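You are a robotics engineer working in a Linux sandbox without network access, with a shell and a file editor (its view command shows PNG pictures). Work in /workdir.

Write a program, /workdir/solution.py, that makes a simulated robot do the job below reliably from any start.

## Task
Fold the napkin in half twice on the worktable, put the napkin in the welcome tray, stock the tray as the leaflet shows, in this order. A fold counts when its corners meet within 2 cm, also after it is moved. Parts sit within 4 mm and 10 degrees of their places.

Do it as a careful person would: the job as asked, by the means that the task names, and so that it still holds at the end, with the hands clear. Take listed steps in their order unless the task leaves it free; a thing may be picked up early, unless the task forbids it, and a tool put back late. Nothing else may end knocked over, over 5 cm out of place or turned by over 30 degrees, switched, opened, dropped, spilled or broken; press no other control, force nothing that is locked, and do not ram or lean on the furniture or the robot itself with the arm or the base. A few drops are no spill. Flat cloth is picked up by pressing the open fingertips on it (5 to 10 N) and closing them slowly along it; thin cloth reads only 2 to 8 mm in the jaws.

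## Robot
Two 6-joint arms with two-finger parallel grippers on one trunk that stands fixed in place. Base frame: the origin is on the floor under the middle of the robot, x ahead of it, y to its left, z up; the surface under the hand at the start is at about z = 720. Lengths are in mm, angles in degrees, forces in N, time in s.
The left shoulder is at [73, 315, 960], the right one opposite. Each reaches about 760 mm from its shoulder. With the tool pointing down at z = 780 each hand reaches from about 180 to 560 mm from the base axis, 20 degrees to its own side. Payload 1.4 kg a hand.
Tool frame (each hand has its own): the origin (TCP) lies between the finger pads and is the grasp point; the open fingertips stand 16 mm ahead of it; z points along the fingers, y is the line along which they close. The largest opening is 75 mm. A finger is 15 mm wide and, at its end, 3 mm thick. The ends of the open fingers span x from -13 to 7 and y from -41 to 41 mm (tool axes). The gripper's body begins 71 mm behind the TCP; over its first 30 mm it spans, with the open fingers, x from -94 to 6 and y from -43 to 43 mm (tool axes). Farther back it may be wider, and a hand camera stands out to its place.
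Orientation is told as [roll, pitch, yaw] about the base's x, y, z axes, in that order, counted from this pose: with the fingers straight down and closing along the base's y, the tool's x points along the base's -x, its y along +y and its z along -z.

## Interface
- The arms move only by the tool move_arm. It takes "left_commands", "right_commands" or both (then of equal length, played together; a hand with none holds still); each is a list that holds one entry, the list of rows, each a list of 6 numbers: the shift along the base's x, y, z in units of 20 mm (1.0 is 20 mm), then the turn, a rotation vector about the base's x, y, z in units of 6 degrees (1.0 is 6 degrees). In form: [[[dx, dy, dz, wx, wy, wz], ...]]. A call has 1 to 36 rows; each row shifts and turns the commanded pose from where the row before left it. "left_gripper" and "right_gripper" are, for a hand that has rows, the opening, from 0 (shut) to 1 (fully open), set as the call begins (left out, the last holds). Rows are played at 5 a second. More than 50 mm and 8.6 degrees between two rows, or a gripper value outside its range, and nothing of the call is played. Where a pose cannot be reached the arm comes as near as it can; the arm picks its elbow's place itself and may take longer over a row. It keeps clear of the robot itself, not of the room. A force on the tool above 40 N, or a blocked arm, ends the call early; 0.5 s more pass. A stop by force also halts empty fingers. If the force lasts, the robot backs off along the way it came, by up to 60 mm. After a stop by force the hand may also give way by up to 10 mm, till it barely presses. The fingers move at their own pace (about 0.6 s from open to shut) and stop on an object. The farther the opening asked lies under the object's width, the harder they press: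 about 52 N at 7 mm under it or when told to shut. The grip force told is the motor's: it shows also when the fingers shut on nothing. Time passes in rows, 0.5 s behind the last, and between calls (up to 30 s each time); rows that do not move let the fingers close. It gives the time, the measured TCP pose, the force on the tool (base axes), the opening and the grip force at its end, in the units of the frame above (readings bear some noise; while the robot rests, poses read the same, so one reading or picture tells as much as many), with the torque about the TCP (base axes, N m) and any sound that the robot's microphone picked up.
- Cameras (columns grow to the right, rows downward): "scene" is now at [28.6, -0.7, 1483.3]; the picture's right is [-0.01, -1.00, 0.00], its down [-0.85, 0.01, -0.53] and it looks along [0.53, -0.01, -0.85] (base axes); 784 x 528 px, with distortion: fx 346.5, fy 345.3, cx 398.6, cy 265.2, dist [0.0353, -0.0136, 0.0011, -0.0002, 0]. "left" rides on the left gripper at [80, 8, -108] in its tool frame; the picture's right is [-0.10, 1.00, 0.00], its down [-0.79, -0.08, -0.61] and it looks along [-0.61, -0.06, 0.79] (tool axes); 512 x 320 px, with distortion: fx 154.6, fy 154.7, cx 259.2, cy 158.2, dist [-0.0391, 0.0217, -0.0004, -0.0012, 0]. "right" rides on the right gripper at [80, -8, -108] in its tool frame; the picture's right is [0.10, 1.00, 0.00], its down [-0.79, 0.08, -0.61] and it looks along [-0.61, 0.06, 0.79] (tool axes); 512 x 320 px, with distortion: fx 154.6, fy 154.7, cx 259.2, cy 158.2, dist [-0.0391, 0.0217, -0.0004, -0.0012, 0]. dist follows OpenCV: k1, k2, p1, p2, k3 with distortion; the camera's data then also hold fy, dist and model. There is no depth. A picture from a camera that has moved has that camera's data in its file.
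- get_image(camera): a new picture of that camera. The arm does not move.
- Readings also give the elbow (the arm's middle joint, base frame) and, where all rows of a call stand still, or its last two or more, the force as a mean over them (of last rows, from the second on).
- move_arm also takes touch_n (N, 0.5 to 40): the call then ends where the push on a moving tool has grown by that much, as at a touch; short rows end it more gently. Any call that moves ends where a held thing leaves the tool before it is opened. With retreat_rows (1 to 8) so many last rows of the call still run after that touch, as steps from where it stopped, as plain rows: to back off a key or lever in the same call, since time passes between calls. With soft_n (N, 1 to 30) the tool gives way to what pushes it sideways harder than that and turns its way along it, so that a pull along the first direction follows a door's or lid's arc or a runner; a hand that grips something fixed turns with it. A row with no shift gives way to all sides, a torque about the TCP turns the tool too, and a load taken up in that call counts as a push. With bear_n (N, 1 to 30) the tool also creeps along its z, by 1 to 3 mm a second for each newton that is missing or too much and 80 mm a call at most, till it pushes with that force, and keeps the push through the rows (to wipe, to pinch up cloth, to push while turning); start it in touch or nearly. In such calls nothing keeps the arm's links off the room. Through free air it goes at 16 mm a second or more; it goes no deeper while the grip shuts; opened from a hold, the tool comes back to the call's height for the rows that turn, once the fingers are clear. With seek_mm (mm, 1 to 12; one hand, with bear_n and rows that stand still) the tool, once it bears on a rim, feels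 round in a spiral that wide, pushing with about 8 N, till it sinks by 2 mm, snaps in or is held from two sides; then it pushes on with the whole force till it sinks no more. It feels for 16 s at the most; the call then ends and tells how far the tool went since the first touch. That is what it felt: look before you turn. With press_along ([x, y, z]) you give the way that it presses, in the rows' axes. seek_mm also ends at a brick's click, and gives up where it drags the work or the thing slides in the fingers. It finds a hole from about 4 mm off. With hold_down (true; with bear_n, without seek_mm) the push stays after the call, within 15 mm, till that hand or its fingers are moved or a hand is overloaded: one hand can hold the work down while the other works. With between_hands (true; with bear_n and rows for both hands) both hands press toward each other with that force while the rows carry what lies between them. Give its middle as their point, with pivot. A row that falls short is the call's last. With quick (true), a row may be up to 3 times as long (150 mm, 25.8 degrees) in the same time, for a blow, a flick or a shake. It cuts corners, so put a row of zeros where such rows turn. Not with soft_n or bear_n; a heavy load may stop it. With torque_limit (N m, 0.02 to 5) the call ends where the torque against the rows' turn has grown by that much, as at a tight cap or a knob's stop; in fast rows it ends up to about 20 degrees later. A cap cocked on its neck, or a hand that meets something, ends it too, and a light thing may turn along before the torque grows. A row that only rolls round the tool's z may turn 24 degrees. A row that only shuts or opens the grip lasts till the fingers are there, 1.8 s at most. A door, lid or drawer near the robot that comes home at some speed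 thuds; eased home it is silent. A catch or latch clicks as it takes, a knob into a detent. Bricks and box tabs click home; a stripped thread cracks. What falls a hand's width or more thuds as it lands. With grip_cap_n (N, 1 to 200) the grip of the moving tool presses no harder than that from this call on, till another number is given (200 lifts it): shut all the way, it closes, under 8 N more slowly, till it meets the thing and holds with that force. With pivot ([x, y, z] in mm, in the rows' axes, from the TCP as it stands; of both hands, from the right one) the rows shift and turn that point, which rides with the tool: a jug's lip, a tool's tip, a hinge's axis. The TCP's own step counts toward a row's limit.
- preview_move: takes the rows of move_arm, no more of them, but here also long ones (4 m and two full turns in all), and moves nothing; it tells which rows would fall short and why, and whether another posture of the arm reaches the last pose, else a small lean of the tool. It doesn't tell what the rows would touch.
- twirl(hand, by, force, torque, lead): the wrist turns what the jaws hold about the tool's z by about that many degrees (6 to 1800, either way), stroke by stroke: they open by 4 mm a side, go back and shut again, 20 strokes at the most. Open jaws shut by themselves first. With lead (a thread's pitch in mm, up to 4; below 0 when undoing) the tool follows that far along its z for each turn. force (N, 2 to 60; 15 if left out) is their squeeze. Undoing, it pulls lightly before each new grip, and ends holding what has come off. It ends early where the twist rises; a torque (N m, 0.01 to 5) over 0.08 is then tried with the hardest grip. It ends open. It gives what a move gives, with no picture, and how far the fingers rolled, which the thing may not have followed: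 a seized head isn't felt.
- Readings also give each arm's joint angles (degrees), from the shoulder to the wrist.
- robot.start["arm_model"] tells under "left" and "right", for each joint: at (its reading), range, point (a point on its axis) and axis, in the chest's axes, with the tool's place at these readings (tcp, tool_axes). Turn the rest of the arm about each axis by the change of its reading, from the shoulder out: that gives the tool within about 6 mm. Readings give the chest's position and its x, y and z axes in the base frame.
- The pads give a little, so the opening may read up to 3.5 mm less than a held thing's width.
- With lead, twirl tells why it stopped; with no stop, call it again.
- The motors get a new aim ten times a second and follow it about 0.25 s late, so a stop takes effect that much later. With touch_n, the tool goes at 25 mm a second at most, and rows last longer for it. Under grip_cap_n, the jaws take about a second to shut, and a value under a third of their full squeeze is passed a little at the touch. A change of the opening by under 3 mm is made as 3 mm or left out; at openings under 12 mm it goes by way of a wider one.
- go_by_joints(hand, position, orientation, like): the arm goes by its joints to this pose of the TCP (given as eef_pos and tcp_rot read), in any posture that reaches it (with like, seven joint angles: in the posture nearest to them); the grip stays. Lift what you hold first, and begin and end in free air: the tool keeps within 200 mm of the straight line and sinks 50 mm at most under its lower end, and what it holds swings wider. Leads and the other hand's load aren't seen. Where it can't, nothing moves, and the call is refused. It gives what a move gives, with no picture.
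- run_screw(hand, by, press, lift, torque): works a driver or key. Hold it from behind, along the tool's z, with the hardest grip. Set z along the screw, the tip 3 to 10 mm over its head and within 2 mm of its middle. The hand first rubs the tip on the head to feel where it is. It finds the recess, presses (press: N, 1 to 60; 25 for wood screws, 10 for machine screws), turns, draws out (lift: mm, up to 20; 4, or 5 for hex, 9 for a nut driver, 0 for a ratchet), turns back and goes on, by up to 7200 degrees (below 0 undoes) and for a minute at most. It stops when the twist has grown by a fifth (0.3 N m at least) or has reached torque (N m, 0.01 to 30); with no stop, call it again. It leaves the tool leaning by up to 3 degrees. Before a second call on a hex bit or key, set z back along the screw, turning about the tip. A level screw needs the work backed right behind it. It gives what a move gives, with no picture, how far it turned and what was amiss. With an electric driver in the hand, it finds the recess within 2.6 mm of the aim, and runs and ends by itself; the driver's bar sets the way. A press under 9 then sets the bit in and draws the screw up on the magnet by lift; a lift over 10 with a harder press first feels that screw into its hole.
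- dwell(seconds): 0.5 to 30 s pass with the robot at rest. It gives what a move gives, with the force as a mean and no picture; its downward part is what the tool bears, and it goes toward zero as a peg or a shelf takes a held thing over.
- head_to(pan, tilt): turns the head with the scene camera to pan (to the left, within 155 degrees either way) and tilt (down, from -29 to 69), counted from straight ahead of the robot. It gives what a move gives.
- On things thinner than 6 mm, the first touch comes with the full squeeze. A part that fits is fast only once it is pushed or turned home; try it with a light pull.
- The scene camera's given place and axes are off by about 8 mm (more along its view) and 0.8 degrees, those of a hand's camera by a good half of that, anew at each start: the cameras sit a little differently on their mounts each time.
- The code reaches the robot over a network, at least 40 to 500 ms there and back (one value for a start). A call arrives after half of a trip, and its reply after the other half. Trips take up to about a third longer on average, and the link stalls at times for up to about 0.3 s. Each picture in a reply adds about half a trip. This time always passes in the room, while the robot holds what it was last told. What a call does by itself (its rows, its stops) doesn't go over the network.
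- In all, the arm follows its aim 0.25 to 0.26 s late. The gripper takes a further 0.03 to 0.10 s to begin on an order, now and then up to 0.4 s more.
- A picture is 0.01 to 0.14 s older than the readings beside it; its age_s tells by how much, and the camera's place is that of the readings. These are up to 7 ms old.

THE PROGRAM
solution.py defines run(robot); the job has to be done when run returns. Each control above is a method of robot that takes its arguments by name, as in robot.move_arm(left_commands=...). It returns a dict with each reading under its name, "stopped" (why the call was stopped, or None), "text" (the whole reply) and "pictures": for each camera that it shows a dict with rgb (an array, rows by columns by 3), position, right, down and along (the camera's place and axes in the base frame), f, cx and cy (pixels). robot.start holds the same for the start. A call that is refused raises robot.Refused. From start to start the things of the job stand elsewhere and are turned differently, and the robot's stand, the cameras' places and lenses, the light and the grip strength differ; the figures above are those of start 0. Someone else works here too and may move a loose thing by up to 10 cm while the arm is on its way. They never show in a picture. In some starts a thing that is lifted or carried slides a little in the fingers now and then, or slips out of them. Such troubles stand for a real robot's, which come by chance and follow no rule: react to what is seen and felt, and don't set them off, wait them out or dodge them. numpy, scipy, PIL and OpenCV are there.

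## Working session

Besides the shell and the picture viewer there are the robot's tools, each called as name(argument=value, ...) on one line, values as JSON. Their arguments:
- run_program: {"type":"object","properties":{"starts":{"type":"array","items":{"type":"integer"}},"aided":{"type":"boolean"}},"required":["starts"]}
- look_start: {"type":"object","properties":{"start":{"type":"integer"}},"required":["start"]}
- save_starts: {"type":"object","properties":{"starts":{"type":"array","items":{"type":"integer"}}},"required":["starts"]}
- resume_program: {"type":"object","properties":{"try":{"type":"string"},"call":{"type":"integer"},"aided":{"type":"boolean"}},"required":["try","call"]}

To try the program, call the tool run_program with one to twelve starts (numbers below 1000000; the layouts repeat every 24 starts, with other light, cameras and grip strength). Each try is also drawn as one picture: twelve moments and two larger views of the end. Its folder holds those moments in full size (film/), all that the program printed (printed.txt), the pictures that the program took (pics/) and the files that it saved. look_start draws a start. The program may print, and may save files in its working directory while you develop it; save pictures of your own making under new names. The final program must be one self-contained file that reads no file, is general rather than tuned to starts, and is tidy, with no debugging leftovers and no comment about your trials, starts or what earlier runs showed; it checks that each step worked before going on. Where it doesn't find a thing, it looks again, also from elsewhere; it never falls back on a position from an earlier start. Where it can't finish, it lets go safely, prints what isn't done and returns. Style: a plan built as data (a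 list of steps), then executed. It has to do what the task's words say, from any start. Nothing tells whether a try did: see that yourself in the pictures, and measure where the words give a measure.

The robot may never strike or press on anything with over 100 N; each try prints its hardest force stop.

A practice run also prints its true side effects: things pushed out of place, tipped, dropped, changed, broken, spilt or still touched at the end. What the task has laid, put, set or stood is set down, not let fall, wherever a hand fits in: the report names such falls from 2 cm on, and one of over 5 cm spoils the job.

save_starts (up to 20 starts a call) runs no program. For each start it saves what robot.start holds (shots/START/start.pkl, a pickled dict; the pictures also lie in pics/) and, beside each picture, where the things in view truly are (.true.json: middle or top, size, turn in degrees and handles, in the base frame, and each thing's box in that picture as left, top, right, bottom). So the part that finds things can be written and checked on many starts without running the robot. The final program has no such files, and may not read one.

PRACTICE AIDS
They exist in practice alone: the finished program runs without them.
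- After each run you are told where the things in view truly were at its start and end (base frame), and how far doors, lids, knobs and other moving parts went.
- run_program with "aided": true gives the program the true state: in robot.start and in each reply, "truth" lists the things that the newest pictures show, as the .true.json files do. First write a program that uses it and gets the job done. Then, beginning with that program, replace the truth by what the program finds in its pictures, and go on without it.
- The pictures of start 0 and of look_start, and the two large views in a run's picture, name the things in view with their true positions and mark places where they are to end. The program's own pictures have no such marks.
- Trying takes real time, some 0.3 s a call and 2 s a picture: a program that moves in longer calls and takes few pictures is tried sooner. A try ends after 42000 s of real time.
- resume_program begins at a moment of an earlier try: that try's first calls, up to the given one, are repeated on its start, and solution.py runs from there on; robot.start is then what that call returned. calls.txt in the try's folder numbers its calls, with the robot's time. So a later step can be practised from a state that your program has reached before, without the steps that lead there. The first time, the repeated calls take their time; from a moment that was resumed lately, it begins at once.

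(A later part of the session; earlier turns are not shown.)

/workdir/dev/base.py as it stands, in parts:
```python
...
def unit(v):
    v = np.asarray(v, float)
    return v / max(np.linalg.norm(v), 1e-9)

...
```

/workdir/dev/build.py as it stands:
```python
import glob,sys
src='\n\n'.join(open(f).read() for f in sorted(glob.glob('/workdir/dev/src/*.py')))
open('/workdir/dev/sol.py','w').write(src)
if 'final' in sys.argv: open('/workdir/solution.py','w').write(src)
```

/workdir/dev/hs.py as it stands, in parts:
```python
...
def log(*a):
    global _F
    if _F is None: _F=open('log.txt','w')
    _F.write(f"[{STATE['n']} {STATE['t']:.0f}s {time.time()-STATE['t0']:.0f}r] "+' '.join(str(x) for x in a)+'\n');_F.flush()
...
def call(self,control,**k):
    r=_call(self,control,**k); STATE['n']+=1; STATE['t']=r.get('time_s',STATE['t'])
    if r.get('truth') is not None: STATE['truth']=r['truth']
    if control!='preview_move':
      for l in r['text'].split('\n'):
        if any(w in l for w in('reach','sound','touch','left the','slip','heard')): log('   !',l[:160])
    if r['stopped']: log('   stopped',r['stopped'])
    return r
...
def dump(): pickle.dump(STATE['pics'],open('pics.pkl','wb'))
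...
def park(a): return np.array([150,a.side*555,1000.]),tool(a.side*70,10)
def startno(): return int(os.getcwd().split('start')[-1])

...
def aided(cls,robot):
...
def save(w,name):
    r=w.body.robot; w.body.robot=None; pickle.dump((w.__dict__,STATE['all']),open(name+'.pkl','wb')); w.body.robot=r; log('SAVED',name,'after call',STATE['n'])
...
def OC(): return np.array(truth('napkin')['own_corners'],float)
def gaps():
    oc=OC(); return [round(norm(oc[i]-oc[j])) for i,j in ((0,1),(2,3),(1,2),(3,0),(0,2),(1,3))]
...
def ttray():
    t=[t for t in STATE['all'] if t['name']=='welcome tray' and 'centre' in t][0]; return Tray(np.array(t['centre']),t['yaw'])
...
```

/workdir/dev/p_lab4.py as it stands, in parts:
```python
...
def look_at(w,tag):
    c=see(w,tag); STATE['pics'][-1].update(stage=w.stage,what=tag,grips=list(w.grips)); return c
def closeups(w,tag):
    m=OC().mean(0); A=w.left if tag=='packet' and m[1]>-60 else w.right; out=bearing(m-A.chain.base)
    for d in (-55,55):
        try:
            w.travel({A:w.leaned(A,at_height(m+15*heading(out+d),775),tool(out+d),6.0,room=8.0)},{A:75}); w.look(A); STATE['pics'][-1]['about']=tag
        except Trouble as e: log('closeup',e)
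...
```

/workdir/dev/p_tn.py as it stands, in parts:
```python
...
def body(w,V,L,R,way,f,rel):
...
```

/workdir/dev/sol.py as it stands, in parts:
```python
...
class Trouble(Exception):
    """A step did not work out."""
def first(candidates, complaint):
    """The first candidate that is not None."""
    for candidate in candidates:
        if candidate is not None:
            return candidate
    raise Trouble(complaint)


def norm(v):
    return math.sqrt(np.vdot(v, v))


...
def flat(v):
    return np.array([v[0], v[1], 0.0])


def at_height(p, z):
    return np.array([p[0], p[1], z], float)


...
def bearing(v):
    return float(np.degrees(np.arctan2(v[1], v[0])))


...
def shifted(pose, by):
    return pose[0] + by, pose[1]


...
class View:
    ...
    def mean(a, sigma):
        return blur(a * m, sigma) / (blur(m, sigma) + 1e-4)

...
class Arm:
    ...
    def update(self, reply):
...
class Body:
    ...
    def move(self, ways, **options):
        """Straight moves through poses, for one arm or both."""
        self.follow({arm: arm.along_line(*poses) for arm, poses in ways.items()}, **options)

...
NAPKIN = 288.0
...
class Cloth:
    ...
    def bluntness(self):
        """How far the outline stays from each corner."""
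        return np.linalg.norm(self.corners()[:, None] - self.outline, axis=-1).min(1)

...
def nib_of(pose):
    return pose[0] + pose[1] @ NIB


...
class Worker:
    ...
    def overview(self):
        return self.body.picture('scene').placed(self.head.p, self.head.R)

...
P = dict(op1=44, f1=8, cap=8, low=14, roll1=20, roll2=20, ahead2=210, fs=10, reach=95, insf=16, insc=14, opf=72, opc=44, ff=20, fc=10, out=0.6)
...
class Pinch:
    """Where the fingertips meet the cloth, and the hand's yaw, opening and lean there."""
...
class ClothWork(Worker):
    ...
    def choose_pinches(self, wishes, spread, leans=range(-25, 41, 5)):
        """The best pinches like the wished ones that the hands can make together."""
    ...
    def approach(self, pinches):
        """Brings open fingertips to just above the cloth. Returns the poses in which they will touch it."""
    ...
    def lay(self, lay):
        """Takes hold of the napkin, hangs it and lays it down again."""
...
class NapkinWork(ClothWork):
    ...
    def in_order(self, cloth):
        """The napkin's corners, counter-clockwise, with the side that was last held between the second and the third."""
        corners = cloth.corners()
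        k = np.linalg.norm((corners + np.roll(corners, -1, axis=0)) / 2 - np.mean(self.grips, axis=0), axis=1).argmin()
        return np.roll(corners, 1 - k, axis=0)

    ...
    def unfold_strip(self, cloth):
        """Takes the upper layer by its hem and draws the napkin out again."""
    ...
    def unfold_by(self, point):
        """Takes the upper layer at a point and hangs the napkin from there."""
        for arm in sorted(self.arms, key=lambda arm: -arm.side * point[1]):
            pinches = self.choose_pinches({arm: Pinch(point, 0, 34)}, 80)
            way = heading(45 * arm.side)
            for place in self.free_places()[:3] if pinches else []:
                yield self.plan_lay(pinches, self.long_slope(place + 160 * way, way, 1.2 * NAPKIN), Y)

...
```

```bash
cd /workdir/dev; cat > p_lab7.py <<'EOF'
import sys; sys.path.insert(0,'/workdir/dev')
from hs import *
from p_lab4 import look_at,closeups,from_tray
import random
def hk(w):
    def hook(tag,a=None):
        if tag=='plan':
            STATE['P']=a; STATE['pics'][-1].update(poses=[p.pose for p in a.values()],P=dict(P),pinches=list(a.values())); log('PLAN',w.stage,0,0,[(p.point.round(),round(p.yaw),p.lean,p.opening) for p in a.values()]); return
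        if tag=='note': log('NOTE',a); return
        if tag=='ends': STATE['pics'][-1]['ends']=a; return
        if tag in('pressed','shut','lifted') and w.stage: log('  ',tag,*[f'{x.name[0]} open {x.opening} sq {x.squeeze} off {nib_of(x.pose)-p.point} F {x.force}' for x,p in STATE['P'].items()])
        if tag=='hang' and w.stage in(1,2): w.overview(); STATE['pics'][-1].update(tag='hang',stage=w.stage); log(tag.upper(),w.stage,gaps(),OC()[:,2]-720)
    sol.HOOK=hook
def late(): return time.time()-STATE['t0']>LIMIT
def ready(w,c):
    a,b,cc,d=w.in_order(c)
    return c.area>.9*NAPKIN**2 and abs(norm(a-d)-NAPKIN)<12 and min(norm(b-a),norm(cc-d))>NAPKIN-24 and abs(unit(b-a+cc-d)[0])>.85 and c.bluntness().max()<20
def attempt(w,f,*a):
    try: f(*a); return True
    except Trouble as e: log('TROUBLE',e,[x.opening for x in w.arms],[l.split('in ')[-1] for l in traceback.format_exc().split('\n') if 'File' in l][-4:])
def pat(w,c,F):
    oc=OC(); top=oc[oc[:,2].argmax()]; p=at_height(top+8*unit(flat(c.middle-top)),720)
    for A in sorted(w.arms,key=lambda a:-a.side*p[1]):
        Q=w.choose_pinches({A:Pinch(p,bearing(p-A.chain.base),8)},80)
        if Q: break
    else: raise Trouble('no pat')
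    Q[A].point[2]=735
    poses=w.approach(Q); pose=shifted(poses[A],-12*Z)
    w.body.move({A:[pose]},pace=6,rest=3,push={A:-F*Z},pressing=True); w.body.call('dwell',seconds=3); log('PAT',F,nib_of(A.pose)-p,A.force)
    w.body.move({A:[shifted(pose,50*Z)]},pace=12)
def cycle(w,rng):
    log('CYCLE'); best=0; stale=0; skip=False; w.stage=0
    while not late():
        c=look_at(w,'spread'); dump()
        if len(w.grips)==2 and ready(w,c) and not skip:
            save(w,f'flat{STATE["n"]}'); w.stage=1; ok=attempt(w,w.fold_once,c); w.stage=0
            if ok: break
            skip=True; continue
        skip=False; stale=0 if c.area>best+2500 or c.area>.7*NAPKIN**2 else stale+1; best=max(best,c.area); one=stale==3
        if one: best=0
        attempt(w,w.spread_once,c,one)
        if STATE['n']>900: return True
    else: return True
    c=look_at(w,'fold1'); g=sorted(gaps())
    if g[1]>22:
        if late(): return True
        attempt(w,lambda:w.lay(first(w.unfold_strip(c),'no unfold'))); return
    if not attempt(w,w.swivel,c): return
    c=look_at(w,'swivel'); save(w,f'half{STATE["n"]}'); w.stage=2
    if not attempt(w,w.fold_again,c): return
    c=look_at(w,'fold2'); save(w,f'quarter{STATE["n"]}'); closeups(w,'packet'); w.park()
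    if max(gaps())<34 and OC()[:,2].max()>720+13:
        G=w.grips; attempt(w,pat,w,c,rng.choice([10,20])); w.grips=G; c=look_at(w,'pat')
    if max(gaps())<24:
        w.stage=3; attempt(w,w.put_in_tray,c,ttray()); w.park(); w.overview(); STATE['pics'][-1].update(stage=3,what='tray')
        log('SEE tray',gaps(),((OC()-ttray().bed)@ttray().axes).round().tolist()); w.stage=0; closeups(w,'intray')
        if time.time()-STATE['t0']<LIMIT-900: attempt(w,from_tray,w)
        else: return True
    elif time.time()-STATE['t0']<LIMIT-700:
        w.stage=0; m=OC().mean(0); attempt(w,lambda:w.lay(first(w.unfold_by(at_height(m+42*unit(flat(c.middle-m)),723)),'no unfold')))
    else: return True
LIMIT=2300
@guarded
def run(robot):
    w=aided(NapkinWork,robot); hk(w); n=startno(); rng=random.Random(n)
    P.update([dict(opf=72),dict(opf=60)][n//24%2])
    while not late() and not cycle(w,rng): dump()
EOF
python build.py; cp p_lab7.py ../solution.py; cat mock.py | head -60
```

```text
"""offline kinematic stand-in for the robot"""
import sys,json,pickle; sys.path.insert(0,'/workdir/dev')
import sol
from sol import *
import hs
import traceback
NAMES=['finger']*2*len(FINGER)+['body']*9+['neck','m1','m2','wrist','rod','rod','cam']+['fore']*7+['mot']*2
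class Mock:
    class Refused(Exception): pass
    def __init__(s,n):
        s.start=pickle.load(open(f'/workdir/shots/{n%24}/start.pkl','rb')); s.arms={k:Arm(k,s.start) for k in('left','right')}
        s.cmd={k:a.read for k,a in s.arms.items()}; s.qc={k:a.q.copy() for k,a in s.arms.items()}; s.open={k:75. for k in s.arms}
        s.t=0; s.solids=lambda:[]; s.held=1.5; s.reset()
    def reset(s): s.gap=s.room=1e3; s.j3=1e3; s.short=0
    def reply(s,text=''):
        r=dict(stopped=None,text=text,time_s=s.t)
        for k,a in s.arms.items():
            p,R=a.chain.pose(a.q); y=hs.ypl(R); q=np.zeros(7); q[JOINTS]=np.degrees(a.q)
            r.update({k+'_eef_pos':p,k+'_tcp_rot':[y[2],-y[1],y[0]],k+'_joint angles':q,k+'_opening':s.open[k],k+'_finger_force':20,k+'_contact_force':[0,0,0]})
        return r
    def head_to(s,**k): return s.reply()
    def dwell(s,**k): return s.reply()
    def move_arm(s,**k):
        c0=dict(s.cmd); text=''; n=max(len(k.get(a+'_commands',[[]])[0]) for a in s.arms); assert 1<=n<=36; s.t+=n/5+.8
        for h in s.arms:
            if h+'_gripper' in k: s.open[h]=k[h+'_gripper']*75 or s.held
        for i in range(n):
            for h,a in s.arms.items():
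                if h+'_commands' not in k: continue
                r=np.array(k[h+'_commands'][0][i]); assert norm(r[:3])<=(7.5 if k.get("quick") else 2.5) and norm(r[3:])<=8.6/6,r
                c=s.cmd[h]=s.cmd[h][0]+20*r[:3],turn(np.radians(6*r[3:]))@s.cmd[h][1]; q=a.chain.solve(c,0)
                if q is None: text='out of reach'; s.short+=1; s.short==1 and print('SHORT',h,i,n,np.degrees(s.qc[h]).round(),c[0].round(),hs.ypl(c[1]).round(),'belief err',s.w and [(x.chain.pose(x.q+x.lag)[0]-c0[h][0]).round() for x in s.w.arms if x.name==h],[f.name for f in traceback.extract_stack() if 'sol.py' in f.filename][-6:-2]); s.cmd[h]=a.chain.pose(s.qc[h]); continue
                s.qc[h]=q; a.q=np.clip(a.q,q-SLACK,q+SLACK); s.j3=min(s.j3,np.degrees(q[2]))
            S=[a.shape(a.q,s.open[h]) for h,a in s.arms.items()]; g=gap_between(*S); s.near(S)
            if g<s.gap: s.gap=g; a,b=S; D=np.linalg.norm(a[0][:,None]-b[0][None],axis=-1)-a[1][:,None]-b[1][None]; i_,j_=np.unravel_index(D.argmin(),D.shape); s.gapwhy=[NAMES[i_],NAMES[j_],a[0][i_].round()]+[f'{f.name}:{f.lineno}' for f in traceback.extract_stack()][-8:-4]
        return s.reply(text)
    def near(s,S):
        for (c,r),h in zip(S,s.arms):
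            for j,x in enumerate(s.solids()):
                d=x.distance(c+max(0,718-c[:,2].min())*Z)-r
                if d.min()<s.room:
                    s.room=d.min(); s.why=f"({h} {NAMES[d.argmin()]} vs {j}@{x.centre.round()} nib {nib_of(s.arms[h].chain.pose(s.arms[h].q)).round()} in {[f.name for f in traceback.extract_stack() if 'sol.py' in f.filename][-7:-3]})"
    def report(s):
        r=f'gap {s.gap:.0f} {s.gapwhy if s.gap<32 else ""} room {s.room:.0f} {s.why if s.room<4 else ""} j3 {s.j3:.0f} short {s.short} t {s.t:.0f}'; s.reset(); return r
def true_things(n):
    T=json.load(open(f'/workdir/shots/{n%24}/pics/000_scene.true.json')); return T if isinstance(T,list) else T['things']
def worker(cls,n,all_=None):
    hs.log=lambda *a:None
    m=Mock(n); hs.STATE['all']=T=all_ or true_things(n)
    class W(cls):
        def things(s): return hs.tsolids()
        def look(s,arm): pass
    w=W(m); w.table=TableMap(np.array([t for t in T if t['name']=='worktable'][0]['top'][:2])); m.solids=w.solids; m.w=w
    w.covered=np.zeros_like(w.table.known); return w,m
```

```bash
cd /workdir/dev; cat t67.py; cat t70.py; cat t69.py; cat vw.py
```

```text
from t31 import *
import collections
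n=int(sys.argv[1]); why=collections.Counter(); _h=ClothWork.holding
def holding(s,stop,margins=(11.0,)):
    try: return _h(s,stop,margins)
    except Trouble:
        r=[]
        for a,(p,R) in stop.items():
            try: s.leaned(a,p,R,margins[0])
            except Trouble: r.append(a.name+' ik'); continue
            try: s.leaned(a,p,R,margins[0],room=margins[0])
            except Trouble: r.append(a.name+' room')
        why[(tuple(r),tuple(np.round(p[[0,2]])))]+=1; raise
ClothWork.holding=holding
_a=NapkinWork.abreast
def ab(s,*a):
    r=_a(s,*a); why['abreast',bool(r)]+=1; return r
NapkinWork.abreast=ab
_l=NapkinWork.lanes
def ln(s,*a):
    r=_l(s,*a); why['lanes',tuple(r)]+=1; return r
NapkinWork.lanes=ln
print(job(n)); print(why.most_common(8))
from vw import *
import glob
np.set_printoptions(precision=0,suppress=True,linewidth=200)
ims=[];S=200
for r in sorted(glob.glob(f'/workdir/runs/{sys.argv[1]}_*')):
  L=load(r.split('/')[-1])
  for i,p in enumerate(L):
    if p.get('what')!='fold2': continue
    sw=[q for q in L[:i] if q.get('what')=='swivel'][-1]; hang=[q for q in L[:i] if q['tag']=='hang'][-1]
    oc=np.array(tr(p,'napkin')['own_corners'],float); s=np.array(tr(sw,'napkin')['own_corners'],float); h=np.array(tr(hang,'napkin')['own_corners'],float)
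    order=sorted(range(4),key=lambda k:(s[k,0]>s[:,0].mean(),-s[k,2] if s[k,0]<s[:,0].mean() else s[k,2]))
    print(r[-3:],sw['P']['roll2'],'strip yaw',round(sw['pinches'][0].yaw),'order',order,'strip pairs',s[order[0]]-s[order[1]],s[order[3]]-s[order[2]],'\n    hang',(h-h.mean(0))[order].round().astype(int).tolist(),'end',(oc-at_height(oc.mean(0),720))[order].round().astype(int).tolist())
    c=np.array(tr(sw,'napkin')['centre']); im=top(sw,c,175,1.0,label=r[-3:])
    for pose in sw['poses']:
        n=nib_of(pose); f=lambda k:(int(c[1]+175-k[1]),int(c[0]+175-k[0])); cv2.line(im,f(n-36*pose[1][:,1]),f(n+36*pose[1][:,1]),(0,255,0),2)
    row=[cv2.resize(im,(S,S),interpolation=cv2.INTER_AREA)]
    def crop(q,u,W):
        v=q['view']; im=cv2.resize(cv2.getRectSubPix(v.rgb,(W,W),(float(u[0]),float(u[1]))),(S,S),interpolation=cv2.INTER_CUBIC)
        for k,w in enumerate((v.project(np.array(tr(q,'napkin')['own_corners']))-u)*S/W+S/2): cv2.circle(im,tuple(w.astype(int)),2,(0,0,255),-1); cv2.putText(im,str(k),tuple(w.astype(int)+3),0,.4,(0,0,255),1)
        return im
    row.append(crop(hang,hang['view'].project(h.mean(0)+[0,0,60])+[0,0],150))
    row.append(cv2.resize(top(p,np.array(tr(p,'napkin')['centre']),115,.6),(S,S),interpolation=cv2.INTER_AREA))
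    cu=[q for q in L[i:i+4] if q.get('about')=='packet' and tr(q,'napkin')]
    row.append(crop(cu[0],cu[0]['view'].project(oc.mean(0)),130) if cu else row[-1]*0)
    ims+=row
sheet(ims,8)
import sys,re,glob
for r in sorted(glob.glob(f'/workdir/runs/{sys.argv[1]}_*')):
    o=r.split('start')[-1]+':'
    for l in open(r+'/log.txt'):
        if 'SEE' in l:
            m=re.search(r'SEE (\w+) area ([\d.]+).* true ([\d.]+) (\[.*?\])',l)
            if not m: o+=' TRAY'+str(max(eval(re.search(r'tray (\[.*?\])',l).group(1)))); continue
            g=sorted(eval(m.group(4))); k=m.group(1)
            o+=' '+m.group(3)[1:] if k=='spread' else f' F1[{g[0]},{g[1]}]' if k=='fold1' else f' SW[{g[0]},{g[1]}]' if k=='swivel' else f' F2[{g[-1]}]'
        elif 'PLAN 0' in l:
            m=re.search(r'PLAN 0 (\d) (\d)',l); o+=f' <{l.count("array")}{"-sS"[int(m.group(1))]}{"-u"[int(m.group(2))]}>'
        elif 'TROUBLE' in l: o+=' T'
        elif 'no shake' in l: o+='!'
    print(o[:900])
import sys,pickle,glob; sys.path.insert(0,'/workdir/dev')
from sol import *
def load(run): return pickle.load(open(glob.glob(f'/workdir/runs/{run}')[0]+'/pics.pkl','rb'))
def tr(p,name):
    T=[t for t in p['truth'] or [] if t['name']==name and 'centre' in t]; return T[0] if T else None
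def top(p,c,half=200,res=1.0,z=722,label='',mark=True):
    s=np.arange(half,-half,-res); x,y=np.meshgrid(c[0]+s,c[1]+s,indexing='ij'); v=p['view']
    P=np.stack([x,y,np.full(x.shape,z)],-1); uv=v.project(P)
    im=cv2.remap(v.rgb,uv[...,0].astype('f4'),uv[...,1].astype('f4'),cv2.INTER_CUBIC)
    t=tr(p,'napkin')
    if t and mark:
        for i,k in enumerate(t['own_corners']):
            k=v.p+(np.array(k)-v.p)*(z-v.p[2])/(k[2]-v.p[2]); q=(int((c[1]+half-k[1])/res),int((c[0]+half-k[0])/res))
            cv2.circle(im,q,3,(0,0,255),-1); cv2.putText(im,str(i),(q[0]+5,q[1]),0,.5,(0,0,255),1)
    cv2.putText(im,label,(3,14),0,.5,(0,90,0),2); return im
def sheet(ims,cols,out='/workdir/dev/a.png'):
    h=max(i.shape[0] for i in ims);w=max(i.shape[1] for i in ims); W=np.zeros((h*((len(ims)+cols-1)//cols),w*cols,3),np.uint8)
    for k,i in enumerate(ims): W[k//cols*h:k//cols*h+i.shape[0],k%cols*w:k%cols*w+i.shape[1]]=i
    cv2.imwrite(out,W[...,::-1])
```

run_program(starts=[720,745,722,747,724,749,727,752,730,756,734,761], aided=true)

```text
start 720: the program ran to its end; ended at 670 s after 265 calls; force stops 0; side effects: none; picture: runs/074_start720/film.png
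truly, at the start (base frame, mm): napkin middle [457.0, 40.0, 742.0], its own corners [[462.0, 38.0, 720.0], [503.0, -40.0, 725.0], [401.0, 6.0, 721.0], [464.0, 132.0, 721.0]], 20% lying open; worktable top [660.0, -5.0, 720.0], turned -90.0 degrees; welcome tray top [536.0, -276.0, 726.0], turned 166.0 degrees; welcome tray middle [521.0, -337.0, 734.0], turned 166.0 degrees; schnapps flask middle [333.0, 363.0, 790.0], turned -149.0 degrees; cranberry jam jar middle [661.0, 262.0, 740.0], turned -86.0 degrees; apricot jam jar middle [267.0, 301.0, 740.0], turned 87.0 degrees; little honey jar middle [602.0, 360.0, 753.0], turned -122.0 degrees; pewter cup middle [539.0, 404.0, 751.0], turned 52.0 degrees; pewter cup middle [424.0, 365.0, 751.0], turned -92.0 degrees; souvenir cow bell middle [422.0, 285.0, 757.0], turned -92.0 degrees; wooden heart middle [410.0, 481.0, 730.0], turned 179.0 degrees; pantry board middle [463.0, 324.0, 724.0], turned -92.0 degrees
truly, at the end (base frame, mm): napkin middle [436.0, 63.0, 724.0], its own corners [[287.0, -55.0, 721.0], [323.0, 202.0, 736.0], [565.0, 199.0, 721.0], [580.0, -52.0, 721.0]], 82% lying open; worktable top [660.0, -5.0, 720.0], turned -90.0 degrees; welcome tray top [536.0, -276.0, 726.0], turned 166.0 degrees; welcome tray middle [521.0, -337.0, 734.0], turned 166.0 degrees; schnapps flask middle [333.0, 363.0, 790.0], turned -149.0 degrees; cranberry jam jar middle [661.0, 262.0, 740.0], turned -86.0 degrees; apricot jam jar middle [267.0, 301.0, 740.0], turned 87.0 degrees; little honey jar middle [602.0, 360.0, 753.0], turned -122.0 degrees; pewter cup middle [424.0, 365.0, 751.0], turned -92.0 degrees; souvenir cow bell middle [422.0, 285.0, 757.0], turned -92.0 degrees; wooden heart middle [410.0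, 481.0, 730.0], turned 179.0 degrees; pantry board middle [463.0, 324.0, 724.0], turned -92.0 degrees; welcome tray leaflet middle [821.0, -29.0, 853.0], turned -92.0 degrees

start 745: the program ran to its end; ended at 878 s after 333 calls; force stops 0; side effects: none; picture: runs/074_start745/film.png
truly, at the start (base frame, mm): napkin middle [457.0, -60.0, 742.0], its own corners [[462.0, -62.0, 720.0], [503.0, -140.0, 725.0], [401.0, -94.0, 721.0], [464.0, 32.0, 721.0]], 20% lying open; worktable top [660.0, -105.0, 720.0], turned -90.0 degrees; welcome tray top [431.0, -384.0, 726.0], turned -90.0 degrees; welcome tray middle [494.0, -384.0, 734.0], turned -90.0 degrees; schnapps flask middle [609.0, 392.0, 740.0], turned 180.0 degrees; cranberry jam jar middle [654.0, 196.0, 740.0], turned 95.0 degrees; apricot jam jar middle [322.0, 159.0, 753.0], turned 1.0 degrees; little honey jar middle [534.0, 312.0, 753.0], turned -153.0 degrees; pewter cup middle [360.0, 285.0, 751.0], turned 122.0 degrees; pewter cup middle [420.0, 270.0, 751.0], turned -90.0 degrees; souvenir cow bell middle [420.0, 190.0, 757.0], turned -90.0 degrees; wooden heart middle [369.0, 155.0, 759.0], turned 92.0 degrees; pantry board middle [460.0, 230.0, 724.0], turned -90.0 degrees
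truly, at the end (base frame, mm): napkin middle [445.0, -383.0, 729.0], its own corners [[518.0, -315.0, 731.0], [518.0, -315.0, 730.0], [510.0, -311.0, 738.0], [503.0, -314.0, 739.0]], 25% lying open; worktable top [660.0, -105.0, 720.0], turned -90.0 degrees; welcome tray top [431.0, -384.0, 726.0], turned -90.0 degrees; welcome tray middle [494.0, -384.0, 734.0], turned -90.0 degrees; schnapps flask middle [609.0, 392.0, 740.0], turned 180.0 degrees; cranberry jam jar middle [654.0, 196.0, 740.0], turned 95.0 degrees; apricot jam jar middle [322.0, 159.0, 753.0], turned 1.0 degrees; little honey jar middle [534.0, 312.0, 753.0], turned -153.0 degrees; pewter cup middle [360.0, 285.0, 751.0], turned 122.0 degrees; pewter cup middle [420.0, 270.0, 751.0], turned -90.0 degrees; souvenir cow bell middle [420.0, 190.0, 757.0], turned -90.0 degrees; wooden heart middle [369.0, 155.0, 759.0], turned 93.0 degrees; welcome tray leaflet middle [822.0, -39.0, 853.0], turned -95.0 degrees

start 722: the program ran to its end; ended at 652 s after 229 calls; force stops 0; side effects: none; picture: runs/074_start722/film.png
truly, at the start (base frame, mm): napkin middle [507.0, 90.0, 742.0], its own corners [[512.0, 88.0, 720.0], [553.0, 10.0, 725.0], [451.0, 56.0, 721.0], [514.0, 182.0, 721.0]], 20% lying open; worktable top [710.0, 45.0, 720.0], turned -90.0 degrees; welcome tray top [589.0, -256.0, 726.0], turned 158.0 degrees; welcome tray middle [565.0, -314.0, 734.0], turned 158.0 degrees; schnapps flask middle [622.0, 447.0, 790.0], turned -78.0 degrees; cranberry jam jar middle [638.0, 369.0, 753.0], turned -78.0 degrees; apricot jam jar middle [387.0, 305.0, 753.0], turned -1.0 degrees; little honey jar middle [565.0, 354.0, 753.0], turned -78.0 degrees; pewter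 cup middle [501.0, 464.0, 751.0], turned 85.0 degrees; pewter cup middle [429.0, 436.0, 751.0], turned -13.0 degrees; souvenir cow bell middle [446.0, 292.0, 757.0], turned 97.0 degrees; wooden heart middle [394.0, 359.0, 759.0], turned -172.0 degrees; pantry board middle [522.0, 386.0, 724.0], turned -78.0 degrees
truly, at the end (base frame, mm): napkin middle [516.0, 75.0, 723.0], its own corners [[362.0, -62.0, 723.0], [394.0, 232.0, 721.0], [621.0, 207.0, 721.0], [624.0, -59.0, 720.0]], 84% lying open; worktable top [710.0, 45.0, 720.0], turned -90.0 degrees; welcome tray top [589.0, -256.0, 726.0], turned 158.0 degrees; welcome tray middle [565.0, -314.0, 734.0], turned 158.0 degrees; cranberry jam jar middle [638.0, 369.0, 753.0], turned -78.0 degrees; apricot jam jar middle [387.0, 305.0, 753.0], turned -1.0 degrees; little honey jar middle [565.0, 354.0, 753.0], turned -78.0 degrees; pewter cup middle [501.0, 464.0, 751.0], turned 85.0 degrees; pewter cup middle [429.0, 436.0, 751.0], turned -13.0 degrees; souvenir cow bell middle [446.0, 292.0, 757.0], turned 97.0 degrees; wooden heart middle [394.0, 359.0, 759.0], turned -172.0 degrees; pantry board middle [522.0, 386.0, 724.0], turned -78.0 degrees; welcome tray leaflet middle [830.0, 137.0, 853.0], turned -84.0 degrees

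start 747: the program ran to its end; ended at 643 s after 255 calls; force stops 0; side effects: none; picture: runs/074_start747/film.png
truly, at the start (base frame, mm): napkin middle [457.0, 40.0, 742.0], its own corners [[462.0, 38.0, 720.0], [503.0, -40.0, 725.0], [401.0, 6.0, 721.0], [464.0, 132.0, 721.0]], 20% lying open; worktable top [660.0, -5.0, 720.0], turned -90.0 degrees; welcome tray top [536.0, -342.0, 726.0], turned 124.0 degrees; welcome tray middle [484.0, -378.0, 734.0], turned 124.0 degrees; schnapps flask middle [494.0, 492.0, 740.0], turned -1.0 degrees; cranberry jam jar middle [652.0, 255.0, 740.0], turned 93.0 degrees; apricot jam jar middle [351.0, 200.0, 740.0], turned 1.0 degrees; little honey jar middle [495.0, 290.0, 753.0], turned -90.0 degrees; pewter cup middle [495.0, 370.0, 751.0], turned -90.0 degrees; pewter cup middle [367.0, 412.0, 751.0], turned 123.0 degrees; souvenir cow bell middle [420.0, 290.0, 757.0], turned -90.0 degrees; wooden heart middle [280.0, 363.0, 730.0], turned 129.0 degrees; pantry board middle [460.0, 330.0, 724.0], turned -90.0 degrees
truly, at the end (base frame, mm): napkin middle [410.0, -1.0, 725.0], its own corners [[312.0, 22.0, 732.0], [368.0, 87.0, 721.0], [349.0, 84.0, 721.0], [309.0, 14.0, 721.0]], 29% lying open; worktable top [660.0, -5.0, 720.0], turned -90.0 degrees; welcome tray top [536.0, -342.0, 726.0], turned 124.0 degrees; welcome tray middle [484.0, -378.0, 734.0], turned 124.0 degrees; schnapps flask middle [494.0, 492.0, 740.0], turned -1.0 degrees; cranberry jam jar middle [652.0, 255.0, 740.0], turned 93.0 degrees; apricot jam jar middle [351.0, 200.0, 740.0], turned 1.0 degrees; little honey jar middle [495.0, 290.0, 753.0], turned -90.0 degrees; pewter cup middle [495.0, 370.0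, 751.0], turned -90.0 degrees; pewter cup middle [367.0, 412.0, 751.0], turned 123.0 degrees; souvenir cow bell middle [420.0, 290.0, 757.0], turned -90.0 degrees; wooden heart middle [280.0, 363.0, 730.0], turned 129.0 degrees

start 724: the program ran to its end; ended at 598 s after 240 calls; force stops 0; side effects: none; picture: runs/074_start724/film.png
truly, at the start (base frame, mm): napkin middle [507.0, -60.0, 742.0], its own corners [[512.0, -62.0, 720.0], [553.0, -140.0, 725.0], [451.0, -94.0, 721.0], [514.0, 32.0, 721.0]], 20% lying open; worktable top [710.0, -105.0, 720.0], turned -90.0 degrees; welcome tray top [546.0, -400.0, 726.0], turned 156.0 degrees; welcome tray middle [520.0, -457.0, 734.0], turned 156.0 degrees; schnapps flask middle [651.0, 252.0, 790.0], turned -50.0 degrees; cranberry jam jar middle [388.0, 215.0, 753.0], turned 89.0 degrees; apricot jam jar middle [316.0, 316.0, 740.0], turned -93.0 degrees; little honey jar middle [545.0, 190.0, 753.0], turned -90.0 degrees; pewter cup middle [560.0, 358.0, 736.0], turned -4.0 degrees; pewter cup middle [647.0, 361.0, 736.0], turned 178.0 degrees; souvenir cow bell middle [470.0, 190.0, 757.0], turned -90.0 degrees; wooden heart middle [434.0, 311.0, 759.0], turned -64.0 degrees; pantry board middle [510.0, 230.0, 724.0], turned -90.0 degrees
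truly, at the end (base frame, mm): napkin middle [458.0, -29.0, 724.0], its own corners [[598.0, 115.0, 726.0], [568.0, -134.0, 721.0], [332.0, -139.0, 721.0], [333.0, 99.0, 745.0]], 81% lying open; worktable top [710.0, -105.0, 720.0], turned -90.0 degrees; welcome tray top [546.0, -400.0, 726.0], turned 156.0 degrees; welcome tray middle [520.0, -457.0, 734.0], turned 156.0 degrees; schnapps flask middle [651.0, 252.0, 790.0], turned -50.0 degrees; cranberry jam jar middle [388.0, 215.0, 753.0], turned 89.0 degrees; apricot jam jar middle [316.0, 316.0, 740.0], turned -93.0 degrees; little honey jar middle [610.0, 177.0, 753.0], turned -89.0 degrees; pewter cup middle [647.0, 361.0, 736.0], turned 178.0 degrees; souvenir cow bell middle [470.0, 190.0, 757.0], turned -90.0 degrees; wooden heart middle [434.0, 311.0, 759.0], turned -64.0 degrees; pantry board middle [510.0, 230.0, 724.0], turned -90.0 degrees

start 749: the program ran to its end; ended at 700 s after 281 calls; force stops 0; side effects: none; picture: runs/074_start749/film.png
truly, at the start (base frame, mm): napkin middle [457.0, 40.0, 742.0], its own corners [[462.0, 38.0, 720.0], [503.0, -40.0, 725.0], [401.0, 6.0, 721.0], [464.0, 132.0, 721.0]], 20% lying open; worktable top [660.0, -5.0, 720.0], turned -90.0 degrees; welcome tray top [485.0, -279.0, 726.0], turned 180.0 degrees; welcome tray middle [485.0, -342.0, 734.0], turned 180.0 degrees; schnapps flask middle [541.0, 495.0, 740.0], turned 1.0 degrees; cranberry jam jar middle [592.0, 264.0, 753.0], turned -176.0 degrees; apricot jam jar middle [258.0, 251.0, 739.0], turned 107.0 degrees; little honey jar middle [644.0, 383.0, 740.0], turned -89.0 degrees; pewter cup middle [487.0, 371.0, 751.0], turned -88.0 degrees; pewter cup middle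 [398.0, 463.0, 736.0], turned -8.0 degrees; souvenir cow bell middle [415.0, 288.0, 757.0], turned -88.0 degrees; wooden heart middle [311.0, 468.0, 730.0], turned 8.0 degrees; pantry board middle [454.0, 329.0, 724.0], turned -88.0 degrees; welcome tray leaflet middle [721.0, -66.0, 853.0], turned -89.0 degrees
truly, at the end (base frame, mm): napkin middle [430.0, 20.0, 722.0], its own corners [[364.0, 170.0, 721.0], [362.0, -125.0, 725.0], [362.0, -130.0, 728.0], [376.0, 151.0, 743.0]], 51% lying open; worktable top [660.0, -5.0, 720.0], turned -90.0 degrees; welcome tray top [485.0, -279.0, 726.0], turned 180.0 degrees; welcome tray middle [485.0, -342.0, 734.0], turned 180.0 degrees; schnapps flask middle [541.0, 495.0, 740.0], turned 1.0 degrees; cranberry jam jar middle [592.0, 264.0, 753.0], turned -176.0 degrees; apricot jam jar middle [258.0, 251.0, 739.0], turned 107.0 degrees; little honey jar middle [644.0, 383.0, 740.0], turned -89.0 degrees; pewter cup middle [487.0, 371.0, 751.0], turned -88.0 degrees; pewter cup middle [398.0, 463.0, 736.0], turned -8.0 degrees; souvenir cow bell middle [415.0, 288.0, 757.0], turned -88.0 degrees; wooden heart middle [311.0, 468.0, 730.0], turned 8.0 degrees

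start 727: the program ran to its end; ended at 616 s after 242 calls; force stops 0; side effects: none; picture: runs/074_start727/film.png
truly, at the start (base frame, mm): napkin middle [507.0, -110.0, 742.0], its own corners [[512.0, -112.0, 720.0], [553.0, -190.0, 725.0], [451.0, -144.0, 721.0], [514.0, -18.0, 721.0]], 20% lying open; worktable top [710.0, -155.0, 720.0], turned -90.0 degrees; welcome tray top [506.0, -583.0, 726.0], turned -81.0 degrees; welcome tray middle [568.0, -573.0, 734.0], turned -81.0 degrees; schnapps flask middle [639.0, 242.0, 790.0], turned -35.0 degrees; cranberry jam jar middle [654.0, 165.0, 753.0], turned 92.0 degrees; apricot jam jar middle [378.0, 53.0, 740.0], turned 176.0 degrees; little honey jar middle [547.0, 137.0, 753.0], turned -92.0 degrees; pewter cup middle [408.0, 206.0, 751.0], turned 5.0 degrees; pewter cup middle [549.0, 315.0, 736.0], turned 173.0 degrees; souvenir cow bell middle [472.0, 140.0, 757.0], turned -92.0 degrees; wooden heart middle [413.0, 261.0, 759.0], turned 108.0 degrees; pantry board middle [513.0, 178.0, 724.0], turned -92.0 degrees
truly, at the end (base frame, mm): napkin middle [564.0, -169.0, 723.0], its own corners [[493.0, -37.0, 727.0], [538.0, -327.0, 722.0], [494.0, -314.0, 730.0], [483.0, -22.0, 721.0]], 52% lying open; worktable top [710.0, -155.0, 720.0], turned -90.0 degrees; welcome tray top [506.0, -583.0, 726.0], turned -81.0 degrees; welcome tray middle [568.0, -573.0, 734.0], turned -81.0 degrees; cranberry jam jar middle [654.0, 165.0, 753.0], turned 92.0 degrees; apricot jam jar middle [378.0, 53.0, 740.0], turned 176.0 degrees; little honey jar middle [547.0, 137.0, 753.0], turned -92.0 degrees; pewter cup middle [408.0, 206.0, 751.0], turned 5.0 degrees; pewter cup middle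 [549.0, 315.0, 736.0], turned 173.0 degrees; souvenir cow bell middle [472.0, 140.0, 757.0], turned -92.0 degrees; wooden heart middle [413.0, 261.0, 759.0], turned 108.0 degrees; welcome tray leaflet middle [836.0, -97.0, 853.0], turned -84.0 degrees; pantry board middle [513.0, 178.0, 724.0], turned -92.0 degrees

start 752: the program ran to its end; ended at 599 s after 213 calls; force stops 0; side effects: none; picture: runs/074_start752/film.png
truly, at the start (base frame, mm): napkin middle [457.0, -110.0, 742.0], its own corners [[462.0, -112.0, 720.0], [503.0, -190.0, 725.0], [401.0, -144.0, 721.0], [464.0, -18.0, 721.0]], 20% lying open; worktable top [660.0, -155.0, 720.0], turned -90.0 degrees; welcome tray top [424.0, -521.0, 726.0], turned -109.0 degrees; welcome tray middle [484.0, -542.0, 734.0], turned -109.0 degrees; schnapps flask middle [545.0, 251.0, 790.0], turned -126.0 degrees; cranberry jam jar middle [601.0, 118.0, 753.0], turned 89.0 degrees; apricot jam jar middle [313.0, 124.0, 753.0], turned -146.0 degrees; little honey jar middle [595.0, 184.0, 753.0], turned -83.0 degrees; pewter cup middle [263.0, 209.0, 736.0], turned -89.0 degrees; pewter cup middle [462.0, 259.0, 751.0], turned -26.0 degrees; souvenir cow bell middle [420.0, 140.0, 757.0], turned -90.0 degrees; wooden heart middle [370.0, 313.0, 730.0], turned 179.0 degrees; pantry board middle [460.0, 180.0, 724.0], turned -90.0 degrees
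truly, at the end (base frame, mm): napkin middle [422.0, -84.0, 731.0], its own corners [[437.0, -100.0, 721.0], [553.0, -210.0, 721.0], [415.0, -73.0, 737.0], [283.0, 45.0, 721.0]], 46% lying open; worktable top [660.0, -155.0, 720.0], turned -90.0 degrees; welcome tray middle [484.0, -542.0, 734.0], turned -109.0 degrees; schnapps flask middle [545.0, 251.0, 790.0], turned -126.0 degrees; cranberry jam jar middle [601.0, 118.0, 753.0], turned 89.0 degrees; apricot jam jar middle [313.0, 124.0, 753.0], turned -146.0 degrees; little honey jar middle [595.0, 184.0, 753.0], turned -83.0 degrees; pewter cup middle [263.0, 209.0, 736.0], turned -89.0 degrees; pewter cup middle [462.0, 259.0, 751.0], turned -26.0 degrees; souvenir cow bell middle [420.0, 140.0, 757.0], turned -90.0 degrees; wooden heart middle [370.0, 313.0, 730.0], turned 179.0 degrees; welcome tray leaflet middle [811.0, -83.0, 853.0], turned -79.0 degrees; pantry board middle [460.0, 180.0, 724.0], turned -90.0 degrees

start 730: the program ran to its end; ended at 673 s after 229 calls; force stops 1, the hardest at 40 N; side effects: none; picture: runs/074_start730/film.png
truly, at the start (base frame, mm): napkin middle [507.0, -10.0, 742.0], its own corners [[512.0, -12.0, 720.0], [553.0, -90.0, 725.0], [451.0, -44.0, 721.0], [514.0, 82.0, 721.0]], 20% lying open; worktable top [710.0, -55.0, 720.0], turned -90.0 degrees; welcome tray top [593.0, -430.0, 726.0], turned 83.0 degrees; welcome tray middle [530.0, -422.0, 734.0], turned 83.0 degrees; schnapps flask middle [624.0, 436.0, 740.0], turned 179.0 degrees; cranberry jam jar middle [652.0, 237.0, 753.0], turned -150.0 degrees; apricot jam jar middle [380.0, 210.0, 753.0], turned -137.0 degrees; little honey jar middle [545.0, 240.0, 753.0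], turned -90.0 degrees; pewter cup middle [712.0, 300.0, 736.0], turned -105.0 degrees; pewter cup middle [471.0, 343.0, 751.0], turned 57.0 degrees; souvenir cow bell middle [314.0, 311.0, 736.0], turned -90.0 degrees; wooden heart middle [353.0, 429.0, 730.0], turned -170.0 degrees; pantry board middle [510.0, 280.0, 724.0], turned -90.0 degrees
truly, at the end (base frame, mm): napkin middle [458.0, -20.0, 723.0], its own corners [[325.0, 128.0, 721.0], [575.0, 98.0, 723.0], [569.0, -168.0, 721.0], [320.0, -155.0, 734.0]], 83% lying open; worktable top [710.0, -55.0, 720.0], turned -90.0 degrees; welcome tray middle [530.0, -422.0, 734.0], turned 83.0 degrees; schnapps flask middle [624.0, 436.0, 740.0], turned 179.0 degrees; cranberry jam jar middle [652.0, 237.0, 753.0], turned -150.0 degrees; apricot jam jar middle [380.0, 210.0, 753.0], turned -137.0 degrees; little honey jar middle [545.0, 240.0, 753.0], turned -90.0 degrees; pewter cup middle [712.0, 300.0, 736.0], turned -105.0 degrees; pewter cup middle [471.0, 343.0, 751.0], turned 57.0 degrees; souvenir cow bell middle [314.0, 311.0, 736.0], turned -90.0 degrees; wooden heart middle [353.0, 429.0, 730.0], turned -170.0 degrees; pantry board middle [510.0, 280.0, 724.0], turned -90.0 degrees

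start 756: the program ran to its end; ended at 671 s after 260 calls; force stops 0; side effects: none; picture: runs/074_start756/film.png
truly, at the start (base frame, mm): napkin middle [507.0, 90.0, 742.0], its own corners [[512.0, 88.0, 720.0], [553.0, 10.0, 725.0], [451.0, 56.0, 721.0], [514.0, 182.0, 721.0]], 20% lying open; worktable top [710.0, 45.0, 720.0], turned -90.0 degrees; welcome tray top [476.0, -158.0, 726.0], turned -173.0 degrees; welcome tray middle [484.0, -220.0, 734.0], turned -173.0 degrees; schnapps flask middle [739.0, 458.0, 740.0], turned -86.0 degrees; cranberry jam jar middle [662.0, 263.0, 740.0], turned 9.0 degrees; apricot jam jar middle [397.0, 311.0, 753.0], turned 63.0 degrees; little honey jar middle [552.0, 342.0, 753.0], turned -86.0 degrees; pewter cup middle [659.0, 370.0, 751.0], turned 114.0 degrees; pewter cup middle [460.0, 437.0, 751.0], turned -21.0 degrees; souvenir cow bell middle [478.0, 337.0, 757.0], turned -86.0 degrees; wooden heart middle [587.0, 460.0, 759.0], turned -92.0 degrees; pantry board middle [515.0, 380.0, 724.0], turned -86.0 degrees
truly, at the end (base frame, mm): napkin middle [452.0, 142.0, 729.0], its own corners [[540.0, 10.0, 721.0], [338.0, 63.0, 721.0], [382.0, 195.0, 729.0], [540.0, 232.0, 721.0]], 62% lying open; worktable top [710.0, 45.0, 720.0], turned -90.0 degrees; welcome tray middle [484.0, -220.0, 734.0], turned -173.0 degrees; schnapps flask middle [739.0, 458.0, 740.0], turned -86.0 degrees; cranberry jam jar middle [662.0, 263.0, 740.0], turned 9.0 degrees; apricot jam jar middle [398.0, 311.0, 753.0], turned 64.0 degrees; little honey jar middle [553.0, 343.0, 753.0], turned -86.0 degrees; pewter cup middle [660.0, 371.0, 751.0], turned 114.0 degrees; pewter cup middle [461.0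, 437.0, 751.0], turned -21.0 degrees; souvenir cow bell middle [479.0, 337.0, 757.0], turned -86.0 degrees; wooden heart middle [588.0, 461.0, 759.0], turned -92.0 degrees; pantry board middle [515.0, 380.0, 724.0], turned -86.0 degrees

start 734: the program ran to its end; ended at 704 s after 238 calls; force stops 0; side effects: none; picture: runs/074_start734/film.png
truly, at the start (base frame, mm): napkin middle [407.0, 90.0, 742.0], its own corners [[412.0, 88.0, 720.0], [453.0, 10.0, 725.0], [351.0, 56.0, 721.0], [414.0, 182.0, 721.0]], 20% lying open; worktable top [610.0, 45.0, 720.0], turned -90.0 degrees; welcome tray top [616.0, -349.0, 726.0], turned 78.0 degrees; welcome tray middle [554.0, -336.0, 734.0], turned 78.0 degrees; schnapps flask middle [561.0, 532.0, 740.0], turned -4.0 degrees; cranberry jam jar middle [539.0, 293.0, 753.0], turned -7.0 degrees; apricot jam jar middle [273.0, 306.0, 753.0], turned 5.0 degrees; little honey jar middle [439.0, 336.0, 753.0], turned -92.0 degrees; pewter cup middle [518.0, 502.0, 736.0], turned 0.0 degrees; pewter cup middle [367.0, 419.0, 751.0], turned -92.0 degrees; souvenir cow bell middle [265.0, 375.0, 757.0], turned -2.0 degrees; wooden heart middle [297.0, 422.0, 759.0], turned -92.0 degrees; pantry board middle [405.0, 378.0, 724.0], turned -92.0 degrees
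truly, at the end (base frame, mm): napkin middle [456.0, 36.0, 728.0], its own corners [[300.0, 102.0, 725.0], [352.0, -67.0, 725.0], [518.0, -14.0, 726.0], [463.0, 28.0, 722.0]], 39% lying open; worktable top [610.0, 45.0, 720.0], turned -90.0 degrees; welcome tray top [616.0, -349.0, 726.0], turned 78.0 degrees; welcome tray middle [554.0, -336.0, 734.0], turned 78.0 degrees; schnapps flask middle [561.0, 532.0, 740.0], turned -4.0 degrees; cranberry jam jar middle [539.0, 293.0, 753.0], turned -7.0 degrees; apricot jam jar middle [273.0, 306.0, 753.0], turned 5.0 degrees; little honey jar middle [439.0, 336.0, 753.0], turned -92.0 degrees; souvenir cow bell middle [265.0, 375.0, 757.0], turned -2.0 degrees; welcome tray leaflet middle [758.0, 45.0, 853.0], turned -84.0 degrees; pantry board middle [405.0, 378.0, 724.0], turned -92.0 degrees

start 761: the program ran to its end; ended at 653 s after 259 calls; force stops 0; side effects: none; picture: runs/074_start761/film.png
truly, at the start (base frame, mm): napkin middle [457.0, 90.0, 742.0], its own corners [[462.0, 88.0, 720.0], [503.0, 10.0, 725.0], [401.0, 56.0, 721.0], [464.0, 182.0, 721.0]], 20% lying open; worktable top [660.0, 45.0, 720.0], turned -90.0 degrees; welcome tray top [471.0, -310.0, 726.0], turned -2.0 degrees; welcome tray middle [474.0, -247.0, 734.0], turned -2.0 degrees; schnapps flask middle [688.0, 488.0, 740.0], turned 134.0 degrees; cranberry jam jar middle [660.0, 306.0, 740.0], turned -88.0 degrees; apricot jam jar middle [304.0, 279.0, 749.0], turned 84.0 degrees; little honey jar middle [495.0, 340.0, 753.0], turned -90.0 degrees; pewter cup middle [325.0, 385.0, 751.0], turned -87.0 degrees; pewter cup middle [471.0, 451.0, 751.0], turned -35.0 degrees; souvenir cow bell middle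 [353.0, 446.0, 757.0], turned -103.0 degrees; wooden heart middle [647.0, 407.0, 730.0], turned -75.0 degrees; pantry board middle [460.0, 380.0, 724.0], turned -90.0 degrees
truly, at the end (base frame, mm): napkin middle [384.0, 110.0, 727.0], its own corners [[224.0, -15.0, 722.0], [428.0, 59.0, 721.0], [538.0, 231.0, 721.0], [287.0, 174.0, 739.0]], 62% lying open; worktable top [660.0, 45.0, 720.0], turned -90.0 degrees; welcome tray top [471.0, -311.0, 726.0], turned -3.0 degrees; welcome tray middle [474.0, -248.0, 734.0], turned -3.0 degrees; schnapps flask middle [688.0, 488.0, 740.0], turned 134.0 degrees; cranberry jam jar middle [660.0, 306.0, 740.0], turned -88.0 degrees; apricot jam jar middle [304.0, 279.0, 749.0], turned 84.0 degrees; little honey jar middle [495.0, 340.0, 753.0], turned -90.0 degrees; pewter cup middle [325.0, 385.0, 751.0], turned -87.0 degrees; pewter cup middle [471.0, 451.0, 751.0], turned -35.0 degrees; souvenir cow bell middle [353.0, 446.0, 757.0], turned -103.0 degrees; wooden heart middle [647.0, 407.0, 730.0], turned -75.0 degrees; pantry board middle [460.0, 380.0, 724.0], turned -90.0 degrees; welcome tray leaflet middle [801.0, 18.0, 853.0], turned -84.0 degrees
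```

```bash
cd /workdir/dev; sed -i "s/ if k=='swivel' else f' F2\[{g\[-1\]}\]'/ if k=='swivel' else f' PAT[{g[-1]}]' if k=='pat' else f' F2[{g[-1]}]'/" t69.py; python t69.py 074 | sed 's/--//g'; grep -h TROUBLE ../runs/074_*/log.txt | cut -c1-200 | head -20
```

```text
720: .2 <2> .8 <2> .93 F1[4,10] <2> SW[3,13] F2[28] <1> .35 <2> .6 <2> .73 <2> T .73 <2> .58 <2> .86 <2> .79 <2>
722: .2 <2> .53 <2> .93 F1[5,9] <2> SW[6,10] F2[27] <1> .39 <2> .74 <2> .88 <2> .91 <2> .85 <2>
724: .2 <2> .51 <2> .9 <2> .86 <2> .84 <2> T .85 <2> .78 <2> .83 <2> .82 <2> .85 <2> .8 <2> .82 <2>
727: .2 <2> .67 <2> .86 <2> .95 F1[9,13] <2> SW[10,14] T .5 <2> .41 <2> .55 <2> .95 F1[5,11] <2> SW[3,13] T .5 <2> .39 <2>
730: .2 <2> .8 <2> .74 <2> .96 F1[3,12] <2> SW[2,13] F2[51] <1> .57 <2> .59 <2> .86 <2> .84 <2>
734: .2 <2> T .2 <2> .54 <2> .37 <2> .34 <2> .37 <1> .38 <2> T .33 <2> .53 <2> .92 F1[10,24] T .49 <2> T .22 <2>
745: .2 <2> T .2 <2> .58 <2> .86 <2> .91 <2> T .91 F1[7,16] <2> SW[6,14] F2[209] <1> .41 <2> .73 <2> .9 <2> .96 F1[4,6] <2> SW[4,5] F2[25] PAT[18] TRAY18
747: .2 <2> .57 <2> .89 <2> .94 F1[2,12] <2> SW[2,10] F2[227] <1> .42 <2> .73 <2> .93 F1[2,10] <2> SW[2,10] F2[94]
749: .2 <2> .36 <2> .7 <2> .86 <2> .91 <2> .96 <2> .88 <2> .94 <2> T .89 <2> .94 <2> T .89 <2> .94 <2> .92 <2> .96 F1[6,31]
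752: .2 <2> .26 <2> .42 <2> .7 <2> .77 <2> .84 <2> .87 <2> T .28 <2> .41 <2> .39 <1>
756: .2 <2> .84 <2> T .85 <2> .84 <2> .9 <2> .86 <2> .92 <2> .88 <2> .9 <2> .87 <2> .9 <2> T .21 <2> .41 <2>
761: .2 <2> .76 <2> .88 <2> .93 <2> T .96 F1[1,18] <2> SW[1,19] F2[32] PAT[31] <1> .51 <2> .44 <2> .41 <2> .4 <1>
[185 463s 1596r] TROUBLE a hand fell short of its way [50.5, 50.2] ['approach', 'travel', 'go_over', 'follow']
[106 250s 864r] TROUBLE the napkin is not in the fingers [30.0, 29.8] ['spread_once', 'lay', 'pinch', 'check_held']
[110 273s 885r] TROUBLE there is no room to fold the napkin again [19.8, 19.8] ['attempt', 'fold_again', 'first']
[207 520s 1870r] TROUBLE there is no room to fold the napkin again [19.8, 19.8] ['attempt', 'fold_again', 'first']
[27 60s 137r] TROUBLE the napkin is not in the fingers [30.0, 29.7] ['spread_once', 'lay', 'pinch', 'check_held']
[138 397s 1326r] TROUBLE the napkin is not in the fingers [30.0, 30.0] ['spread_once', 'lay', 'pinch', 'check_held']
[202 594s 1980r] TROUBLE no unfold [29.7, 29.7] ['attempt', '<lambda>', 'first']
[220 645s 2218r] TROUBLE the hands cannot hold the napkin there [30.0, 30.0] ['spread_once', 'lay', 'carry', 'holding']
[28 54s 134r] TROUBLE the napkin is not in the fingers [30.0, 29.6] ['spread_once', 'lay', 'pinch', 'check_held']
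[107 260s 822r] TROUBLE stopped in row 4 (left hand): the held thing left the tool; the commanded pose is now the measured one [30.0, 29.6] ['lay', 'pinch', 'move', 'follow']
[166 415s 1550r] TROUBLE stopped in row 4 (left hand): the held thing left the tool; the commanded pose is now the measured one [29.8, 30.0] ['lay', 'pinch', 'move', 'follow']
[201 500s 1809r] TROUBLE stopped in row 4 (left hand): the held thing left the tool; the commanded pose is now the measured one [30.4, 30.2] ['lay', 'pinch', 'move', 'follow']
[151 419s 1676r] TROUBLE a hand fell short of its way [30.1, 30.0] ['lay', 'let_go', 'move', 'follow']
[49 104s 309r] TROUBLE the napkin is not in the fingers [30.0, 30.0] ['spread_once', 'lay', 'pinch', 'check_held']
[222 562s 2012r] TROUBLE stopped in row 4 (left hand): the held thing left the tool; the commanded pose is now the measured one [30.0, 30.0] ['stretch', 'carry', 'move', 'follow']
[89 212s 660r] TROUBLE the napkin is not in the fingers [29.6, 30.0] ['spread_once', 'lay', 'pinch', 'check_held']
```

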